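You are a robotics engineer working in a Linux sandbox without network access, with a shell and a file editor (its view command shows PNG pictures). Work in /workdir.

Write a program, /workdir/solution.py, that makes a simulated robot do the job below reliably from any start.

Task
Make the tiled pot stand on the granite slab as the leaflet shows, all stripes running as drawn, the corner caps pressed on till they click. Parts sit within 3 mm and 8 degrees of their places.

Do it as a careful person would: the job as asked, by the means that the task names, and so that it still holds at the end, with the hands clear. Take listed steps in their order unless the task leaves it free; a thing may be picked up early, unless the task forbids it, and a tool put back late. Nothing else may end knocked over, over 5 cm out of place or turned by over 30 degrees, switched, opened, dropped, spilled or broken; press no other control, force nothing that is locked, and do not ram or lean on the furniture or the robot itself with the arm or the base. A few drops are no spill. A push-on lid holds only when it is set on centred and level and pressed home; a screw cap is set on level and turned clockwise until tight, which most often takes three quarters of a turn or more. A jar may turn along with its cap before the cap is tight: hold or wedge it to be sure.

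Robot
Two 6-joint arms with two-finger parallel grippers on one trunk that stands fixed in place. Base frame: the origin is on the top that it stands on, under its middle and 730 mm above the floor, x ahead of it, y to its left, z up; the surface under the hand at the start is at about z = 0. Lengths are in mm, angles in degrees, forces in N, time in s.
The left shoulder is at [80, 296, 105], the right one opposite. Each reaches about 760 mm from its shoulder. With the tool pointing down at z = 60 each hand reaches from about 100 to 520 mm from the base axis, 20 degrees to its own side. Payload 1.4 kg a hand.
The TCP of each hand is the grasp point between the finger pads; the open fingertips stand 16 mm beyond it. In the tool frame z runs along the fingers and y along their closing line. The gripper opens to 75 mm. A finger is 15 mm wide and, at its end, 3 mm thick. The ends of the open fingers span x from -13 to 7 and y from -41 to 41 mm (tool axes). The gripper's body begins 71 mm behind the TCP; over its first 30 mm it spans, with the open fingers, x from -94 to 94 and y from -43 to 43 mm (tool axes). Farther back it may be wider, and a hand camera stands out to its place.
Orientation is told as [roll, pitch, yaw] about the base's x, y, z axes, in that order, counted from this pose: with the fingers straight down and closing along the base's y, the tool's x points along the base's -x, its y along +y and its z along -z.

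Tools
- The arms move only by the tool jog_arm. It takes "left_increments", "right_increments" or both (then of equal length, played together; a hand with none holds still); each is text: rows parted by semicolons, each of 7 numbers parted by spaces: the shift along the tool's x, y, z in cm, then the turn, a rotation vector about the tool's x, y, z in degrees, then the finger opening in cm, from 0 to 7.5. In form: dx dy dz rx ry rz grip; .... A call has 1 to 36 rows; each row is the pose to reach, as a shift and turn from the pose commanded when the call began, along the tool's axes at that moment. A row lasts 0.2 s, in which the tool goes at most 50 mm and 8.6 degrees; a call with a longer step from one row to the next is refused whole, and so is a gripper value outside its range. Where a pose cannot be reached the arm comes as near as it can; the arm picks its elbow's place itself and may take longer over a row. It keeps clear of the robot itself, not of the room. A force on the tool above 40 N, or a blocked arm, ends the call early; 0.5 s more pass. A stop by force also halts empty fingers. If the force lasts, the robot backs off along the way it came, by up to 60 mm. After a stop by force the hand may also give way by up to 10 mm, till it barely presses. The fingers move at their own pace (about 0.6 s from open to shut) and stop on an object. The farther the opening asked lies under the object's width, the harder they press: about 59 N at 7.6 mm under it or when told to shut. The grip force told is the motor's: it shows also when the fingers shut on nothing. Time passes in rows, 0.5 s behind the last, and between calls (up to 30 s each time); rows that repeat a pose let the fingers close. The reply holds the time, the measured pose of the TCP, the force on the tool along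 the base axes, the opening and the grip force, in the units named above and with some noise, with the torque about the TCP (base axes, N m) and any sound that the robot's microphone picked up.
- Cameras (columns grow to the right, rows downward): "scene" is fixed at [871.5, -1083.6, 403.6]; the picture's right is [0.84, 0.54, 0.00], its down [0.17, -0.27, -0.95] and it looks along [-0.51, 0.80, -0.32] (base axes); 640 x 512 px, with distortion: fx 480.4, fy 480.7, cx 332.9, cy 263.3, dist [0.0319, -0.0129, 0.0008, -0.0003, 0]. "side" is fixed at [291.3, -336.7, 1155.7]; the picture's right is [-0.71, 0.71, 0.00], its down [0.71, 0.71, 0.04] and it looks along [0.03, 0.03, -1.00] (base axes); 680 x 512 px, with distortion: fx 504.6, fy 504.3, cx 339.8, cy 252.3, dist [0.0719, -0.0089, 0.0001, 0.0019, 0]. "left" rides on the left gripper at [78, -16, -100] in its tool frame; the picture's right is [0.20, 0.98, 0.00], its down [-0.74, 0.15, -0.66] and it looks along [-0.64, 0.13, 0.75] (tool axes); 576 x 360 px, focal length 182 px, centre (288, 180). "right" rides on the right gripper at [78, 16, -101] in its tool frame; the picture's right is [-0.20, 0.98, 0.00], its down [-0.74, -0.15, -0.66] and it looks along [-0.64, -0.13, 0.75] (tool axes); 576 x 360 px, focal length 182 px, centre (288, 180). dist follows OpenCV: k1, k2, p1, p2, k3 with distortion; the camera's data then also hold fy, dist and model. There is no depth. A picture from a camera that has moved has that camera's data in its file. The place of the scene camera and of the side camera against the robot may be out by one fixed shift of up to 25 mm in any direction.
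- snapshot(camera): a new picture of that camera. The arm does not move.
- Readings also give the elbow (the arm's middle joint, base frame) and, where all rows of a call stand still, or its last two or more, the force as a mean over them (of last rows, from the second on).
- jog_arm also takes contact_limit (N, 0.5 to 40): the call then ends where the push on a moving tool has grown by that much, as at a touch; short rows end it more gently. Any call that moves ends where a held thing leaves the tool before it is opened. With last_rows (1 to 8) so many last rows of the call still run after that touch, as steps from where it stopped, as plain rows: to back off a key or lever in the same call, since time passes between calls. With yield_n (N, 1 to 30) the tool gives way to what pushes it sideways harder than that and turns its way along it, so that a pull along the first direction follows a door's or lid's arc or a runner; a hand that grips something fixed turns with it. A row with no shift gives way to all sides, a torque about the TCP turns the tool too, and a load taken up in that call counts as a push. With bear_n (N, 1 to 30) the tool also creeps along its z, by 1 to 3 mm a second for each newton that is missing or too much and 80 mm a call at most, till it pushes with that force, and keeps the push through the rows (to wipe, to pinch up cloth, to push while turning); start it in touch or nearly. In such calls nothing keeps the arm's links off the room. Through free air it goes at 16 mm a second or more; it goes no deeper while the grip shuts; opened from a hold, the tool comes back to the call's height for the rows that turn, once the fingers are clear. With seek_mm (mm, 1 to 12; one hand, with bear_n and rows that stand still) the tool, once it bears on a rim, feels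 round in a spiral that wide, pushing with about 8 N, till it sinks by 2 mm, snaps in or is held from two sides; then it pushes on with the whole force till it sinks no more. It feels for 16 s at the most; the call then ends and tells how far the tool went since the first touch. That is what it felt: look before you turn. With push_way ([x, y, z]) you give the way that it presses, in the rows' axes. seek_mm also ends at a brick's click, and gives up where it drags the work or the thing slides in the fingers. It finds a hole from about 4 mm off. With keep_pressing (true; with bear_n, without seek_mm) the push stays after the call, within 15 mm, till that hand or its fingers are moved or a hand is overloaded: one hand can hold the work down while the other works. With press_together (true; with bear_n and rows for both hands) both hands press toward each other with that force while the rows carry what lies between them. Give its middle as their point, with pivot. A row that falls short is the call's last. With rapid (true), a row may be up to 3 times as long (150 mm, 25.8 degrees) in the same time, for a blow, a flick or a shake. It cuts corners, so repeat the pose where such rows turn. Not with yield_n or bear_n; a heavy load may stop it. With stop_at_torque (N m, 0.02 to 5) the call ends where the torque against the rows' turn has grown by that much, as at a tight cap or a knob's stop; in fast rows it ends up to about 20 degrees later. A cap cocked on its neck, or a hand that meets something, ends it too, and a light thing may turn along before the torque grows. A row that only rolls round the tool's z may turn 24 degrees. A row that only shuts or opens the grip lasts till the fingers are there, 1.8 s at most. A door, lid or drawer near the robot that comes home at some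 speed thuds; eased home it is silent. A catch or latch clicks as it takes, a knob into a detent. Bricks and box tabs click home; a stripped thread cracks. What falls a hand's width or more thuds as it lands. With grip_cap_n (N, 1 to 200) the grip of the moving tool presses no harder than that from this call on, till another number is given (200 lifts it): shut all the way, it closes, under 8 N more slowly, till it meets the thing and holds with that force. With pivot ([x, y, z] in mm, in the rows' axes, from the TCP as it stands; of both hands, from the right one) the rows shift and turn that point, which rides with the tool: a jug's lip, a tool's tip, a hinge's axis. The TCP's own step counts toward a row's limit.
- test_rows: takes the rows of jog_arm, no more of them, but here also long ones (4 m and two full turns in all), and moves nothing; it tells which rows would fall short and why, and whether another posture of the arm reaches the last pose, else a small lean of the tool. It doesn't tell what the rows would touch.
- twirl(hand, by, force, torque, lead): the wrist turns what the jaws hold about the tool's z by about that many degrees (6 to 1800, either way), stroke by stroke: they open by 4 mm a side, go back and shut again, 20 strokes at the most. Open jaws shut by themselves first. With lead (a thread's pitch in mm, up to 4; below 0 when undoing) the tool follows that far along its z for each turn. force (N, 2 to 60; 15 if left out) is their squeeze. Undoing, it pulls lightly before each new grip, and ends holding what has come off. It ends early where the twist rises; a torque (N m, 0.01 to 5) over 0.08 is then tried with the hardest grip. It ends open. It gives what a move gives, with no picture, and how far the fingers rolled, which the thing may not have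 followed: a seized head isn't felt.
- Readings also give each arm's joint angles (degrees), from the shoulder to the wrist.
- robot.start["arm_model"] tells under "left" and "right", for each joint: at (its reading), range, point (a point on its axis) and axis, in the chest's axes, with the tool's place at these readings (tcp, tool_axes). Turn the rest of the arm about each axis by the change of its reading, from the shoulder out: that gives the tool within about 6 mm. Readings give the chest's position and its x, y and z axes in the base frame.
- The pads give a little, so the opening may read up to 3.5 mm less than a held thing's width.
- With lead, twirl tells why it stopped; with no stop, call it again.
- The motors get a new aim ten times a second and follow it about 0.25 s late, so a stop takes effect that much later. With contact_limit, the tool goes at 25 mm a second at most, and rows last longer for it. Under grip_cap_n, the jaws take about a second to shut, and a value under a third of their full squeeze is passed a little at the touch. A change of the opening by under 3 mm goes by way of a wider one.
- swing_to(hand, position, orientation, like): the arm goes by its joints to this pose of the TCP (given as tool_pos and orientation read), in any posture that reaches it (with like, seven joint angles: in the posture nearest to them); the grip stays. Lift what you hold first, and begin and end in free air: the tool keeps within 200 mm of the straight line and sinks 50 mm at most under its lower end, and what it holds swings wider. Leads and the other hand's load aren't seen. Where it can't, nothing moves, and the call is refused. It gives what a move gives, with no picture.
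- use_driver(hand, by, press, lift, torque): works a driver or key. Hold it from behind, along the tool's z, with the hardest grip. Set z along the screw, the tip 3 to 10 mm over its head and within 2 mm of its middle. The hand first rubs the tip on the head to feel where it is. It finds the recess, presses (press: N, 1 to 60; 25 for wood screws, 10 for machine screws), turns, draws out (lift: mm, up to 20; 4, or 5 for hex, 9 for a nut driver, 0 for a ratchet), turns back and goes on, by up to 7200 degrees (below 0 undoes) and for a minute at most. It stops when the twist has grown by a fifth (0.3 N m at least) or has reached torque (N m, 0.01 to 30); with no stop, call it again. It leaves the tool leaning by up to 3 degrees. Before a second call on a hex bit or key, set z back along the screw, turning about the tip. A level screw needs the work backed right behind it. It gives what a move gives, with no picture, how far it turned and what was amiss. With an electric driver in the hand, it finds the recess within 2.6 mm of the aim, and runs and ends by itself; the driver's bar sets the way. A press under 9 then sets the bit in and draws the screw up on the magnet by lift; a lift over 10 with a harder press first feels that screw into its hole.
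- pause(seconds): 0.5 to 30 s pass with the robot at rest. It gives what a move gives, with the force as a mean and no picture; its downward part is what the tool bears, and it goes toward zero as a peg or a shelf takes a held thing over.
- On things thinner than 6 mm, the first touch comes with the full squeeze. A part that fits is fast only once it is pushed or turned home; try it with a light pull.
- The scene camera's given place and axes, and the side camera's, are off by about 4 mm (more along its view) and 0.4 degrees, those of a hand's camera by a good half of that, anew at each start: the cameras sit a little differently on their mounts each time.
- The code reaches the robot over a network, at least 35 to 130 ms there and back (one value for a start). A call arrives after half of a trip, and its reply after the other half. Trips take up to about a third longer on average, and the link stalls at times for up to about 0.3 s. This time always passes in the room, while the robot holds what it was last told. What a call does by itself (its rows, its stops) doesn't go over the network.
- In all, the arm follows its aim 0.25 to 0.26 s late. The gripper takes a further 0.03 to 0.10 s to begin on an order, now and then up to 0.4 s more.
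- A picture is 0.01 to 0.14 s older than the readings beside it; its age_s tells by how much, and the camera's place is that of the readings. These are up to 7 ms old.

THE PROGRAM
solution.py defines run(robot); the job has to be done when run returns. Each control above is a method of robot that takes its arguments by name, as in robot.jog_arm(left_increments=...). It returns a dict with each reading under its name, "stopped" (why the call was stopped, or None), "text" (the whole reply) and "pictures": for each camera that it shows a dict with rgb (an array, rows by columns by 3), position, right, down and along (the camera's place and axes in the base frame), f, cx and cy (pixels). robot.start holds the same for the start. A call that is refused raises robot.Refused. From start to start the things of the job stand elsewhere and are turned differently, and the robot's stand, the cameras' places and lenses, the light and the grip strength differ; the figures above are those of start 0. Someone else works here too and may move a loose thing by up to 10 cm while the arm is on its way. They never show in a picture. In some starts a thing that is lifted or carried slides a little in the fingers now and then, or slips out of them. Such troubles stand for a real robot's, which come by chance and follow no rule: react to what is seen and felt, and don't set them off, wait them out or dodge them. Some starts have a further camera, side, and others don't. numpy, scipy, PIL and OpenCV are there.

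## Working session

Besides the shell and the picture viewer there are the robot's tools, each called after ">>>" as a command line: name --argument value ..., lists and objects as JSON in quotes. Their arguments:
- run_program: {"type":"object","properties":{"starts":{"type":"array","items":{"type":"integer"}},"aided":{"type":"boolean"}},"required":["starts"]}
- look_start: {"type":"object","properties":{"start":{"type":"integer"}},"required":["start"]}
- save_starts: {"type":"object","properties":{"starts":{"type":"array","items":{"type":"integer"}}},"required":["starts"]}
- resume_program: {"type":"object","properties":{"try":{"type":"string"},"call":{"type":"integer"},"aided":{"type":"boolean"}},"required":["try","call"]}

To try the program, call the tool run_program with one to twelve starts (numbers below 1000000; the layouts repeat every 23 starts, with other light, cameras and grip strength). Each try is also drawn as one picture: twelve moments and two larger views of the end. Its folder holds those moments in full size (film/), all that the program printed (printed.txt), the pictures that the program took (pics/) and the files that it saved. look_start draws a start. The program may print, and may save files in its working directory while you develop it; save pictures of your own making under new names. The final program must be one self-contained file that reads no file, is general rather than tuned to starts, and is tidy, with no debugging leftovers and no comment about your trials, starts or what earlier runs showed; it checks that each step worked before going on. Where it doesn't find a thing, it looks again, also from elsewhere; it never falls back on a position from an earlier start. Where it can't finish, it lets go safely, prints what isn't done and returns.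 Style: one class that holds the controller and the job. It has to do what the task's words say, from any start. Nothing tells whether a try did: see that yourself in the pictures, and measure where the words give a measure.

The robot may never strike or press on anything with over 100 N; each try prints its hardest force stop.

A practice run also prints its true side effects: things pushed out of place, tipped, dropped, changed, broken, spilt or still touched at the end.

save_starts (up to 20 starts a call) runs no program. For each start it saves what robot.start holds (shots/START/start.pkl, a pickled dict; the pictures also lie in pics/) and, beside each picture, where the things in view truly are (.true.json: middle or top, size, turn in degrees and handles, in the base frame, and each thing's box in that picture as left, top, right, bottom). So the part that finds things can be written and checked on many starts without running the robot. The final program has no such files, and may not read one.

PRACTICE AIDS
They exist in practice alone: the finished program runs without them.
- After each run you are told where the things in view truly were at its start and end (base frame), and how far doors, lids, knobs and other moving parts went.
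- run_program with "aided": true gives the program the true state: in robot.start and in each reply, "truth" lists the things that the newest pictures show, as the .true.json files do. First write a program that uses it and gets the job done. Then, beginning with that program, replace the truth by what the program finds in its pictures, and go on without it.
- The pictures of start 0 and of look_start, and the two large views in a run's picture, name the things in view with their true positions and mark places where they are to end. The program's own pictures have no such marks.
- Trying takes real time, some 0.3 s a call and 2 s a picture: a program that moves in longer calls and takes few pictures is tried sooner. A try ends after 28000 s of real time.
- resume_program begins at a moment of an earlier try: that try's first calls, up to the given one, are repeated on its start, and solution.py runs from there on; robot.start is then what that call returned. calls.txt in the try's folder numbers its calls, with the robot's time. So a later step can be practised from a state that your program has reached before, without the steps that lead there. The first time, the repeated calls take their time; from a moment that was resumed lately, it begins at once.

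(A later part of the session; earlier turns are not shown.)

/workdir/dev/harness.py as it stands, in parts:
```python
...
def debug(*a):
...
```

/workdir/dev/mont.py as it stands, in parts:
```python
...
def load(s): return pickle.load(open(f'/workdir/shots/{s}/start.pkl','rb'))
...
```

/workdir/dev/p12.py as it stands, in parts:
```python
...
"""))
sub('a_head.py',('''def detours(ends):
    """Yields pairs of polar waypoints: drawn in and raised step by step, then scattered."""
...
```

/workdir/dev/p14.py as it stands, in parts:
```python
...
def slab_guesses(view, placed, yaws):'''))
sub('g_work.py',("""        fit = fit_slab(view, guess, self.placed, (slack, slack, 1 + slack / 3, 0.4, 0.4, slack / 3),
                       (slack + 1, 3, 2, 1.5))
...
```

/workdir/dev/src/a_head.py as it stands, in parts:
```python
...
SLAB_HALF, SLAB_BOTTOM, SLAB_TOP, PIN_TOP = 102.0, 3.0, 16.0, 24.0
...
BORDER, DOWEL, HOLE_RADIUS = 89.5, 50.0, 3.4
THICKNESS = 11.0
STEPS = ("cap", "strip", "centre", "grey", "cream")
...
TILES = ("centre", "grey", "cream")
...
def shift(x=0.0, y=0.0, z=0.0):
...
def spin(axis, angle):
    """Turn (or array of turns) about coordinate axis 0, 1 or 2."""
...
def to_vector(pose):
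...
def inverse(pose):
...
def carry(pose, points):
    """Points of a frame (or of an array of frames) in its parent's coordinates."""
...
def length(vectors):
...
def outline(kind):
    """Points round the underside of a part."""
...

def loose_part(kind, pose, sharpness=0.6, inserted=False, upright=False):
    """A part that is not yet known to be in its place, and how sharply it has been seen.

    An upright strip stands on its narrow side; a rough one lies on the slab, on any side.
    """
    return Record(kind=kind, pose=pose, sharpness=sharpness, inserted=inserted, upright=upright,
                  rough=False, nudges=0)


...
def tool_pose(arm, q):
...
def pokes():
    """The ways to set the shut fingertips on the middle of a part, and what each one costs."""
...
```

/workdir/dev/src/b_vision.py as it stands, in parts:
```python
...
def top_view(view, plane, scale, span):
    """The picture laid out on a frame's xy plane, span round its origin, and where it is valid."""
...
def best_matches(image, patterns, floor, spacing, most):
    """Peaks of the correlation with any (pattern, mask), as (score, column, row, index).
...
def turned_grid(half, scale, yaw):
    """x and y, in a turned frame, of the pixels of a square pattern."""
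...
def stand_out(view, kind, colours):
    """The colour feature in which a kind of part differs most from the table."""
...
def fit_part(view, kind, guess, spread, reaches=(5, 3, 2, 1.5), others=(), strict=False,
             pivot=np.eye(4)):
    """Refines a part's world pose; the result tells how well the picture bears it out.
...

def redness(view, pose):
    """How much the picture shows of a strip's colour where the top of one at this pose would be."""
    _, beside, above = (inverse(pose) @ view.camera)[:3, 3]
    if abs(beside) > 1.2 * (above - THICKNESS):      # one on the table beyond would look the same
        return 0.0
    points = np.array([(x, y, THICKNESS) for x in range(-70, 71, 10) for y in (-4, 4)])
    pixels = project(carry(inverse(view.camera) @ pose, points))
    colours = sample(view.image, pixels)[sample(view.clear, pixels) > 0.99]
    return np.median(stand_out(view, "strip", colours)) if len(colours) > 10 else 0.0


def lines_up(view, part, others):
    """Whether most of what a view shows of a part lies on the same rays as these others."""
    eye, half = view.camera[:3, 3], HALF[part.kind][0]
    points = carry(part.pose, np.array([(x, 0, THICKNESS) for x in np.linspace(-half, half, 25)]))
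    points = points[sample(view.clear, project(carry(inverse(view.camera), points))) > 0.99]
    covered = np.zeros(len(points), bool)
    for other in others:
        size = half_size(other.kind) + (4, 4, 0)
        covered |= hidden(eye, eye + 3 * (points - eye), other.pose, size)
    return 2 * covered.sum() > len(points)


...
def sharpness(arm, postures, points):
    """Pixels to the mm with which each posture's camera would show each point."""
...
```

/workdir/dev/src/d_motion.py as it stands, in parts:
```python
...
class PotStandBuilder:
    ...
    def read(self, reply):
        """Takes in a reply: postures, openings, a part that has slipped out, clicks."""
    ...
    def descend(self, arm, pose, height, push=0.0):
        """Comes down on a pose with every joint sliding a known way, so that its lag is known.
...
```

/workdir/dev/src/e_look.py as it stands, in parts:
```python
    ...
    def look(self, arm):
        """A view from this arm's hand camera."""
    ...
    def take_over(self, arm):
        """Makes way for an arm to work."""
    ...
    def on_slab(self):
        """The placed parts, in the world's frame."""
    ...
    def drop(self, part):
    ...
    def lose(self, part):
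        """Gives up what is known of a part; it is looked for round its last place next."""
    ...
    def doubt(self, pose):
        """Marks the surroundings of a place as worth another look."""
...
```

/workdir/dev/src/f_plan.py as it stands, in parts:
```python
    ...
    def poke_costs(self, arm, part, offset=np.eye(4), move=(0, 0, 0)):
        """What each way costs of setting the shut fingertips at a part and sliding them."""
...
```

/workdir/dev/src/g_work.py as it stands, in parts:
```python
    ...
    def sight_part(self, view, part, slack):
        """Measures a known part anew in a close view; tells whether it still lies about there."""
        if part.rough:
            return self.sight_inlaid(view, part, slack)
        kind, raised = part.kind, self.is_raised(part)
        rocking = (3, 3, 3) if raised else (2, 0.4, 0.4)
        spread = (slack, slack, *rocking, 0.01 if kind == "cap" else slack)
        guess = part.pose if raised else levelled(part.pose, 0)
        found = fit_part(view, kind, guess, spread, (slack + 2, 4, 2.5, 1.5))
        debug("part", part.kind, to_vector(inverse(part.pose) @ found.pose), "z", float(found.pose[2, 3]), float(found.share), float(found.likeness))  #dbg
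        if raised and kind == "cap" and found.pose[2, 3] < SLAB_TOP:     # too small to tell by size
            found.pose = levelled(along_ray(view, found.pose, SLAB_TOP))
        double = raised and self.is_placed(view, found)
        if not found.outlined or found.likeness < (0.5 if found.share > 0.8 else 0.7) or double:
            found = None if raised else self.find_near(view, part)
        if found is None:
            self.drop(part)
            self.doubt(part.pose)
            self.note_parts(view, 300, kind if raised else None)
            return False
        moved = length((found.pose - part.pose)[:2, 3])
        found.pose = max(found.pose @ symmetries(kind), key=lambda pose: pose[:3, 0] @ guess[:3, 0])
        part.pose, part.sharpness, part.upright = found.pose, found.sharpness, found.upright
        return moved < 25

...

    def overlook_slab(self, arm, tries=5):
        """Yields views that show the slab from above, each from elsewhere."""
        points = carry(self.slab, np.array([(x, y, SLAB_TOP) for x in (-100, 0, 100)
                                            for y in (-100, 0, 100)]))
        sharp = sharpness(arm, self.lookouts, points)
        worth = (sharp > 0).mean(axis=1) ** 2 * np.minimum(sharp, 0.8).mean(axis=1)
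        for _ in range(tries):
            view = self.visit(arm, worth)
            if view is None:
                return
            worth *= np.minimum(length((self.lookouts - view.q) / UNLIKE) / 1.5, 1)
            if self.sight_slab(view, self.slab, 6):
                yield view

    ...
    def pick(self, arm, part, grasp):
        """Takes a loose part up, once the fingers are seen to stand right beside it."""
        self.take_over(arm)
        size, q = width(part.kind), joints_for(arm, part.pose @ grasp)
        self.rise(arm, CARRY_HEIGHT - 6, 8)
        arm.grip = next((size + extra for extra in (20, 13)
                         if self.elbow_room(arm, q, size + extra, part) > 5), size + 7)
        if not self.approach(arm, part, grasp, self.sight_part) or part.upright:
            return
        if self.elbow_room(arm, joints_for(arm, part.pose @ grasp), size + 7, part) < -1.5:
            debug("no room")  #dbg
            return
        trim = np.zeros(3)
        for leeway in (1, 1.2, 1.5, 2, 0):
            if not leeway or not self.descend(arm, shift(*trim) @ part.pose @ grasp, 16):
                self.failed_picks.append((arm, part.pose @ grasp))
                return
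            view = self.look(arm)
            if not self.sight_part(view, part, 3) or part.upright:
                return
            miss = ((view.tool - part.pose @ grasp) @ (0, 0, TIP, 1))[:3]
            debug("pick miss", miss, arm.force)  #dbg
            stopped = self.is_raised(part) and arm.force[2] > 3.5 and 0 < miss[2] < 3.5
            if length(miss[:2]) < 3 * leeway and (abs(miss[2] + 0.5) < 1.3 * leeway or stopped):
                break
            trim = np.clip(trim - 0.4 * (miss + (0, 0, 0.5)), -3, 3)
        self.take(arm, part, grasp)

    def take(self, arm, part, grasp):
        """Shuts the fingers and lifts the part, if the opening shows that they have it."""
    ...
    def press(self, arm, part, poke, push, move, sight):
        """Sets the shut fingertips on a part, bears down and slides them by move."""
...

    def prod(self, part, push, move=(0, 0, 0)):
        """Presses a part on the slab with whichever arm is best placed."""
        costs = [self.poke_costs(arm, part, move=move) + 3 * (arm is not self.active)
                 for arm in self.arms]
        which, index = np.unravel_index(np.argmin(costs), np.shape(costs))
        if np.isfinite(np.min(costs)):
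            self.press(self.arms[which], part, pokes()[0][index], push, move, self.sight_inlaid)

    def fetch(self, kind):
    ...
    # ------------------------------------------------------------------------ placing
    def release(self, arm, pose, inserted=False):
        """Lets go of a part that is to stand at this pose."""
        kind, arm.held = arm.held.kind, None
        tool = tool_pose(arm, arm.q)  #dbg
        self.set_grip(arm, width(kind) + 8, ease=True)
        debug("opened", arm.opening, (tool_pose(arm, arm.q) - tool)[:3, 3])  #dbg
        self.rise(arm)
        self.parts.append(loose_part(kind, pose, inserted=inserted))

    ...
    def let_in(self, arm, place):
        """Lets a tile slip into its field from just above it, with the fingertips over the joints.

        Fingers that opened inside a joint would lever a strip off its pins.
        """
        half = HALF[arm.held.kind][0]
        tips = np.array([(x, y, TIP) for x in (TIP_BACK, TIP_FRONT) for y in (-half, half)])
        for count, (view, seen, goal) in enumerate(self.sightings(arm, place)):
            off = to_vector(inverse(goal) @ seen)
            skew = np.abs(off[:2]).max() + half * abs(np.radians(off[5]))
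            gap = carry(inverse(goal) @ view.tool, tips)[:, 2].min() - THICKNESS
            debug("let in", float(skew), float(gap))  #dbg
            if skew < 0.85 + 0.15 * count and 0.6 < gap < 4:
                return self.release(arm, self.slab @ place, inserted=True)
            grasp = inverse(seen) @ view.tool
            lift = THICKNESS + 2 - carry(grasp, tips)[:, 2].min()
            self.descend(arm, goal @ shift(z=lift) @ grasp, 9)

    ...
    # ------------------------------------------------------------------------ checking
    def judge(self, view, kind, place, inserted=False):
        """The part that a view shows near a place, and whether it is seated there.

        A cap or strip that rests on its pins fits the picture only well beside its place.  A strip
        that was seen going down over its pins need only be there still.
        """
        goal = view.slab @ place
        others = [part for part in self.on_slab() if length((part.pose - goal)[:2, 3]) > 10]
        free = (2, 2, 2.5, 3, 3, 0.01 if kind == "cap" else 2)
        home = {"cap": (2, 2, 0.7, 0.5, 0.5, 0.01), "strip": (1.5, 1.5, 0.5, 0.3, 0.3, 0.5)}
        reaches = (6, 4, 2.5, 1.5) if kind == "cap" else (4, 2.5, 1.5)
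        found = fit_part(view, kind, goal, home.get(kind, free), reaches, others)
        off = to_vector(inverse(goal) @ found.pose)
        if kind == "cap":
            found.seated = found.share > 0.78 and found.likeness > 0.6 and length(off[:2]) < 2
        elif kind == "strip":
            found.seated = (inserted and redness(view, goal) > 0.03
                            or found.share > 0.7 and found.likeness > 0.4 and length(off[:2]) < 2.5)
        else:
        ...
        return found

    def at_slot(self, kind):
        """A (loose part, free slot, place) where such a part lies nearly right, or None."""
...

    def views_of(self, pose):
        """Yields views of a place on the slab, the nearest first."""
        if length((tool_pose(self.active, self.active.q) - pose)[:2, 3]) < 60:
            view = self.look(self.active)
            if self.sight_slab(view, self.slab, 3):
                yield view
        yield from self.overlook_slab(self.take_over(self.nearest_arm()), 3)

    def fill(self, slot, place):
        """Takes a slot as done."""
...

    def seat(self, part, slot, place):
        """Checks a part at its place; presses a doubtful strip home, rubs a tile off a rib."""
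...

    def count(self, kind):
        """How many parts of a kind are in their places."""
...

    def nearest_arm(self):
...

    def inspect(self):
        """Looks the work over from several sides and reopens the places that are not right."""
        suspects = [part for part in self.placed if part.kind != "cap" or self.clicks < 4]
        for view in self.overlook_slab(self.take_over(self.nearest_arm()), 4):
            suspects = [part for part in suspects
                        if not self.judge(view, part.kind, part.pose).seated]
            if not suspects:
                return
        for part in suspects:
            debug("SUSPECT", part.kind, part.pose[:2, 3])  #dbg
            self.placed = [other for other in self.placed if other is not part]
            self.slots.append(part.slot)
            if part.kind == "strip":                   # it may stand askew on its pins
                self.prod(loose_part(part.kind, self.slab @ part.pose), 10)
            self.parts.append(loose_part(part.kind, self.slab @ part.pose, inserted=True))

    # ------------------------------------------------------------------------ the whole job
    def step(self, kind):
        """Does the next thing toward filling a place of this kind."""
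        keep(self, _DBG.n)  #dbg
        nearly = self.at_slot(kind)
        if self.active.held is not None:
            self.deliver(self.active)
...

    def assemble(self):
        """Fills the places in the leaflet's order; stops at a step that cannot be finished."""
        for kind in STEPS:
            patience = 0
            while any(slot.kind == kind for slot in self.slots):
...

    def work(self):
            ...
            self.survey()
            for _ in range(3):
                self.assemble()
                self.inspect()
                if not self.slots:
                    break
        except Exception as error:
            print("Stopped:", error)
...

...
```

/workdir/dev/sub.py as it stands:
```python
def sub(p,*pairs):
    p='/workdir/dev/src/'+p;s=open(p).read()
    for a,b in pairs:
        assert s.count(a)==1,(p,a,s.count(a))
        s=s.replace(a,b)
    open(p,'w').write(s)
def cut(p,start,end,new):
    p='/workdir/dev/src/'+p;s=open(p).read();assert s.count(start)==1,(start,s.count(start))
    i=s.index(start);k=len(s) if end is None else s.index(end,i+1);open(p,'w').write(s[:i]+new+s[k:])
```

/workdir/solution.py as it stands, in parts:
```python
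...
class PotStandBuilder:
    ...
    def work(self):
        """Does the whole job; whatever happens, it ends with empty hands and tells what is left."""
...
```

View /workdir/dev/a.png

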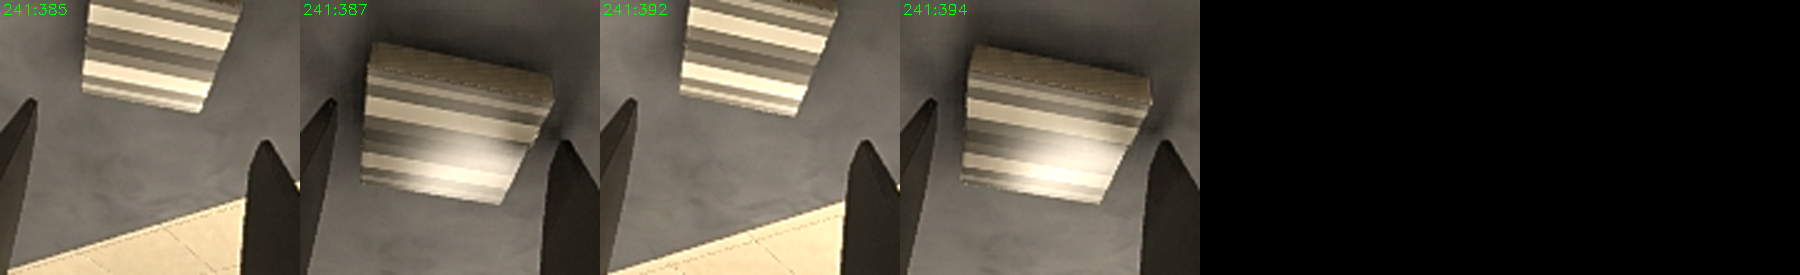

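```bash
cd /workdir/dev; cp -r src /tmp/src_025; cat > p15.py <<'E'
from sub import sub
s=open('src/b_vision.py').read()
a=s.index('def redness(');b=s.index('def lines_up(')
s=s[:a]+'''def hole_offset(view, top):
    """How far from a frame's origin, on its xy plane, a view shows a strip's hole; or None."""
    scale, span, middle = 0.5, 20, slice(28, 52)
    colours, clear = top_view(view, top, scale, span)
    if clear[middle, middle].mean() < 0.6:
        return None
    wood = np.median(colours[middle][clear[middle]], axis=0)
    view.wood = float(stand_out(view, "strip", wood)), float(stand_out(view, "grey", wood))  #dbg
    if stand_out(view, "strip", wood) < 0.012 or stand_out(view, "grey", wood) > 1.7:
        return None
    contrast = np.float32(clear * np.minimum(length(colours - wood) / (length(wood) + 5), 0.4))
    radius = np.hypot(*turned_grid(7, scale, 0))
    hole = np.clip(HOLE_RADIUS + 1 - radius, 0, 2), np.float32(radius < 7)
    for _, column, row, _ in best_matches(contrast, [hole], 0.65, 9, 1):
        return np.array([scale * column - span, scale * row - span, 0])
    return None


def check_holes(view, goal):
    """How many holes of the strip at a goal a view shows on their pins, and which ones beside them.

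    Such a perch is (the pin's place, the way from the hole to it), in the strip's frame.
    """
    pinned, perches = 0, []
    for pin in np.outer((DOWEL, -DOWEL), (1, 0, 0)):
        top = goal @ shift(*pin) @ shift(z=THICKNESS)
        offset, eye = hole_offset(view, top), (inverse(top) @ view.camera)[:3, 3]
        debug("hole", pin[0], offset, eye[:2] / eye[2], getattr(view, "wood", None))  #dbg
        if offset is None:
            continue
        if length(offset) < 2:
            pinned += 1
        else:
            perches.append((pin, -offset - (PIN_TOP - SLAB_TOP) * eye * (1, 1, 0) / eye[2]))
    return pinned, perches


'''+s[b:]
open('src/b_vision.py','w').write(s)
sub('g_work.py',
('''        if not found.outlined or found.likeness < (0.5 if found.share > 0.8 else 0.7) or double:
''','''        glazed = kind in TILES and slack < 4           # glare may wash its stripes out
        least = 0.7 if found.share < 0.8 else 0.15 if glazed else 0.5
        if not found.outlined or found.likeness < least or double:
'''),
('''            debug("no room")  #dbg
            return
        trim = np.zeros(3)
        for leeway in (1, 1.2, 1.5, 2, 0):
            if not leeway or not self.descend(arm, shift(*trim) @ part.pose @ grasp, 16):
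                self.failed_picks.append((arm, part.pose @ grasp))
                return
            view = self.look(arm)
            if not self.sight_part(view, part, 3) or part.upright:
                return
''','''            debug("no room")  #dbg
            return
        trim = np.zeros(3)
        for leeway in (1, 1.2, 1.5, 2):
            if not self.descend(arm, shift(*trim) @ part.pose @ grasp, 16):
                break
            view = self.look(arm)
            if not self.sight_part(view, part, 3) or part.upright:
                break
'''),
('''                break
            trim = np.clip(trim - 0.4 * (miss + (0, 0, 0.5)), -3, 3)
        self.take(arm, part, grasp)
''','''                return self.take(arm, part, grasp)
            trim = np.clip(trim - 0.4 * (miss + (0, 0, 0.5)), -3, 3)
        self.failed_picks.append((arm, part.pose @ grasp))
'''),
('''    def prod(self, part, push, move=(0, 0, 0)):
        """Presses a part on the slab with whichever arm is best placed."""
        costs = [self.poke_costs(arm, part, move=move) + 3 * (arm is not self.active)
                 for arm in self.arms]
        which, index = np.unravel_index(np.argmin(costs), np.shape(costs))
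        if np.isfinite(np.min(costs)):
            self.press(self.arms[which], part, pokes()[0][index], push, move, self.sight_inlaid)
''','''    def prod(self, part, push, move=(0, 0, 0), offset=np.eye(4)):
        """Presses a part on the slab with whichever arm is best placed."""
        costs = [self.poke_costs(arm, part, offset, move) + 3 * (arm is not self.active)
                 for arm in self.arms]
        which, index = np.unravel_index(np.argmin(costs), np.shape(costs))
        if np.isfinite(np.min(costs)):
            poke = offset @ pokes()[0][index]
            self.press(self.arms[which], part, poke, push, move, self.sight_inlaid)
'''),
('''    def release(self, arm, pose, inserted=False):''','''    def release(self, arm, pose):'''),
('''loose_part(kind, pose, inserted=inserted))''','''loose_part(kind, pose))'''),
('''0.6 < gap < 4:
                return self.release(arm, self.slab @ place, inserted=True)''','''0.6 < gap < 4:
                return self.release(arm, self.slab @ place)'''),
('''self.release(arm, self.slab @ place, inserted=True)''','''self.release(arm, self.slab @ place)'''),
)
s=open('src/g_work.py').read()
a=s.index('    def judge(');b=s.index('    def at_slot(')
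s=s[:a]+'''    def judge(self, view, kind, place):
        """The part that a view shows near a place, and whether it is seated there.

        A cap or a strip's hole that rests on its pin shows well beside its place.
        """
        goal = view.slab @ place
        others = [part for part in self.on_slab() if length((part.pose - goal)[:2, 3]) > 10]
        free, reaches = (2, 2, 2.5, 3, 3, 0.01 if kind == "cap" else 2), (6, 4, 2.5, 1.5)
        found = fit_part(view, kind, goal, free, reaches, others)
        found.perches = []
        if kind == "strip":
            pinned, found.perches = check_holes(view, goal)
            found.seated = pinned == 2
        elif kind == "cap":
            fit = fit_part(view, kind, goal, (2, 2, 0.7, 0.5, 0.5, 0.01), reaches, others)
            found.seated = (fit.share > 0.78 and fit.likeness > 0.6
                            and length((fit.pose - goal)[:2, 3]) < 2)
        else:
            fit = fit_part(view, kind, goal, free, reaches[1:], others)
            off = to_vector(inverse(goal) @ fit.pose)
            found.seated = (fit.share > 0.5 and fit.likeness > 0.6
                            and length(off[:2]) < 1.8 and off[2] < 2 and length(off[3:]) < 3)
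        debug("JUDGE", kind, to_vector(inverse(goal) @ found.pose), float(found.share), float(found.likeness), found.seated, found.perches)  #dbg
        found.seen = found.seated or found.share > 0.5 and found.likeness > 0.6
        return found

'''+s[b:]
a=s.index('    def seat(');b=s.index('    def count(')
s=s[:a]+'''    def rub_in(self, part, place, perches):
        """Bears on a strip where it rests on its pins and slides its holes over them."""
        pin, way = np.mean(perches, axis=0)
        part.pose = self.slab @ place
        move = part.pose[:3, :3] @ way * (1 + (3 + 2 * part.nudges) / length(way))
        debug("RUB", pin, way)  #dbg
        self.prod(part, 4, move, shift(*0.75 * pin))

    def seat(self, part, slot, place):
        """Checks a part at its place; rubs a strip off the tops of its pins, a tile off a rib."""
        part.nudges += 1
        astray = None
        for view in self.views_of(part):
            found = self.judge(view, part.kind, place)
            clicked = part.kind == "cap" and self.clicks > self.count("cap")
            if found.seated or clicked and found.seen:
                self.drop(part)
                return self.fill(slot, place)
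            if found.perches and part.nudges < 4:
                return self.rub_in(part, place, found.perches)
            if found.seen and part.kind in TILES:
                part.pose = self.slab @ inverse(view.slab) @ found.pose
                way = part.pose[:2, 2] * 20 + (self.slab @ place - part.pose)[:2, 3]
                return self.prod(part, 6, np.r_[(9 + 2 * part.nudges) * way / length(way), 0])
            astray = found if found.seen else astray
        if astray is None:
            self.lose(part)
        else:
            part.pose, part.nudges = astray.pose, 4

'''+s[b:]
a=s.index('    def inspect(');b=s.index('    # ------------------------------------------------------------------------ the whole job')
s=s[:a]+'''    def inspect(self):
        """Looks the work over from several sides; reopens and returns the places in doubt."""
        parts = [part for part in self.placed if part.kind != "cap" or self.clicks < 4]
        seated, perches = np.zeros(len(parts), bool), [[] for _ in parts]
        for count, view in enumerate(self.overlook_slab(self.take_over(self.nearest_arm()), 4)):
            verdicts = [self.judge(view, part.kind, part.pose) for part in parts]
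            seated |= [found.seated for found in verdicts]
            perches = [known or found.perches for known, found in zip(perches, verdicts)]
            if count and seated.all():
                break
        doubtful = [(part, perch) for part, good, perch in zip(parts, seated, perches)
                    if perch or not good]
        for part, perch in doubtful:
            debug("SUSPECT", part.kind, part.pose[:2, 3], perch)  #dbg
            self.placed = [other for other in self.placed if other is not part]
            self.slots.append(part.slot)
            self.parts.append(loose_part(part.kind, self.slab @ part.pose))
            if perch:
                self.rub_in(self.parts[-1], part.pose, perch)
        return doubtful

'''+s[b:]
open('src/g_work.py','w').write(s)
sub('g_work.py',
('''    def views_of(self, pose):
        """Yields views of a place on the slab, the nearest first."""
        if length((tool_pose(self.active, self.active.q) - pose)[:2, 3]) < 60:
''','''    def views_of(self, part):
        """Yields views of a part on the slab, the nearest first."""
        if length((tool_pose(self.active, self.active.q) - part.pose)[:2, 3]) < 60:
'''),
('''        yield from self.overlook_slab(self.take_over(self.nearest_arm()), 3)
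''','''        yield from self.overlook_slab(self.take_over(self.nearest_arm()), 3, part)
'''),
('''    def overlook_slab(self, arm, tries=5):
        """Yields views that show the slab from above, each from elsewhere."""
''','''    def overlook_slab(self, arm, tries=5, part=None):
        """Yields views that show the slab from above, and this part on it, each from elsewhere."""
'''),
('''np.minimum(sharp, 0.8).mean(axis=1)
        for _ in range(tries):
''','''np.minimum(sharp, 0.8).mean(axis=1)
        if part is not None:
            points = carry(part.pose, outline(part.kind) + (0, 0, THICKNESS))
            worth *= 0.1 + (sharpness(arm, self.lookouts, points).min(axis=1) > 0.4)
        for _ in range(tries):
'''),
('''    def assemble(self):
        """Fills the places in the leaflet's order; stops at a step that cannot be finished."""
        for kind in STEPS:
''','''    def assemble(self, steps):
        """Fills the places in the leaflet's order; stops at a step that cannot be finished."""
        for kind in steps:
'''),
('''            for _ in range(3):
                self.assemble()
                self.inspect()
                if not self.slots:
                    break
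''','''            for steps in (STEPS[:2], STEPS):           # once the tiles are in, no strip comes out
                self.assemble(steps)
                for _ in range(2):
                    if not self.inspect():
                        break
                    self.assemble(steps)
'''))
sub('a_head.py',('''sharpness=0.6, inserted=False, upright=False):''','''sharpness=0.6, upright=False):'''),
('''    return Record(kind=kind, pose=pose, sharpness=sharpness, inserted=inserted, upright=upright,
                  rough=False, nudges=0)''','''    return Record(kind=kind, pose=pose, sharpness=sharpness, upright=upright, rough=False, nudges=0)'''))
E
PYTHONPATH=. python3 p15.py; grep -n inserted src/*.py
cat > t116.py <<'E'
from off import *
import off; off.debug=lambda *a:0
D=pickle.load(open('strips.pkl','rb'))
W=[];B=[]
for d,i,tag,place,v,others in D:
    for e in (1,-1):
        v.wood=None;o=hole_offset(v,v.slab@place@shift(e*DOWEL,0,THICKNESS))
        if v.wood: W.append(v.wood+(o is not None,))
        if tag=='new':
          for t in (90,180,270):
            g=v.slab@spin(2,t)@place
            if any(length((p.pose-g)[:2,3])<20 for p in others): continue
            v.wood=None;o=hole_offset(v,g@shift(e*DOWEL,0,THICKNESS))
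            if v.wood: B.append(v.wood+(o is not None,))
for A in (W,B):
    A=np.array(A);print(len(A),A[:,2].mean());print(np.percentile(A[:,:2]*(10,1),(0,1,5,25,50,75,95,99,100),axis=0).T)
    print(np.percentile(A[:,0]/A[:,1]*10,(0,1,5,25,50,75,95,99,100)))
E
python3 t116.py
```

```text
356 0.9943820224719101
[[0.17 0.23 0.45 0.69 0.83 0.92 1.01 1.06 1.08]
 [0.6  0.7  0.82 0.95 1.04 1.13 1.31 1.48 1.61]]
[0.15 0.21 0.36 0.67 0.82 0.91 1.06 1.17 1.31]
105 0.0
[[0.   0.   0.   0.   0.   0.   0.19 0.4  0.65]
 [0.43 0.5  0.74 0.93 1.01 1.19 1.99 2.21 2.4 ]]
[0.   0.   0.   0.   0.   0.   0.09 0.28 1.32]
```

```bash
cd /workdir/dev; PYTHONPATH=. python3 -c "
from sub import sub
sub('b_vision.py',('wood) > 1.7:','wood) > 1.9:'))"; cat build.sh; cat > x_perch.py <<'E'
def main(job):
    rng = np.random.default_rng(int(abs(job.arms[0].q.sum()) * 1000))
    insert, entered, done = job.insert, job.has_entered, []
    def biased(arm, place):
        if arm.held.kind == 'strip' and not any(length((place - p)[:2, 3]) < 20 for p in done):
            done.append(place); s, e = rng.choice((-1, 1), 2); m = rng.uniform(2.0, 3.5); both = rng.random() < 0.25
            bias = shift(rng.uniform(-2, 2), s * m) if both else shift(rng.uniform(-.7, .7), s * m / 2) @ spin(2, e * np.degrees(m / 100))
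            debug('INJECT', to_vector(bias))
            job.has_entered = lambda *a: True
            insert(arm, place @ bias); job.has_entered = entered
        else: insert(arm, place)
    job.insert = biased
    job.work()
E
./build.sh x_perch.py; python3 -c "import ast;ast.parse(open('../solution.py').read())"
```

```text
#!/bin/bash
# build.sh [final] [extra dev file]
cd /workdir/dev
if [ "$1" = final ]; then cat src/*.py | grep -v '#dbg' > ../solution.py
else (cat src/*.py; echo; cat harness.py; [ -n "$1" ] && cat "$1") > ../solution.py; fi
python3 -m py_compile ../solution.py && wc -l ../solution.py
2518 ../solution.py
```

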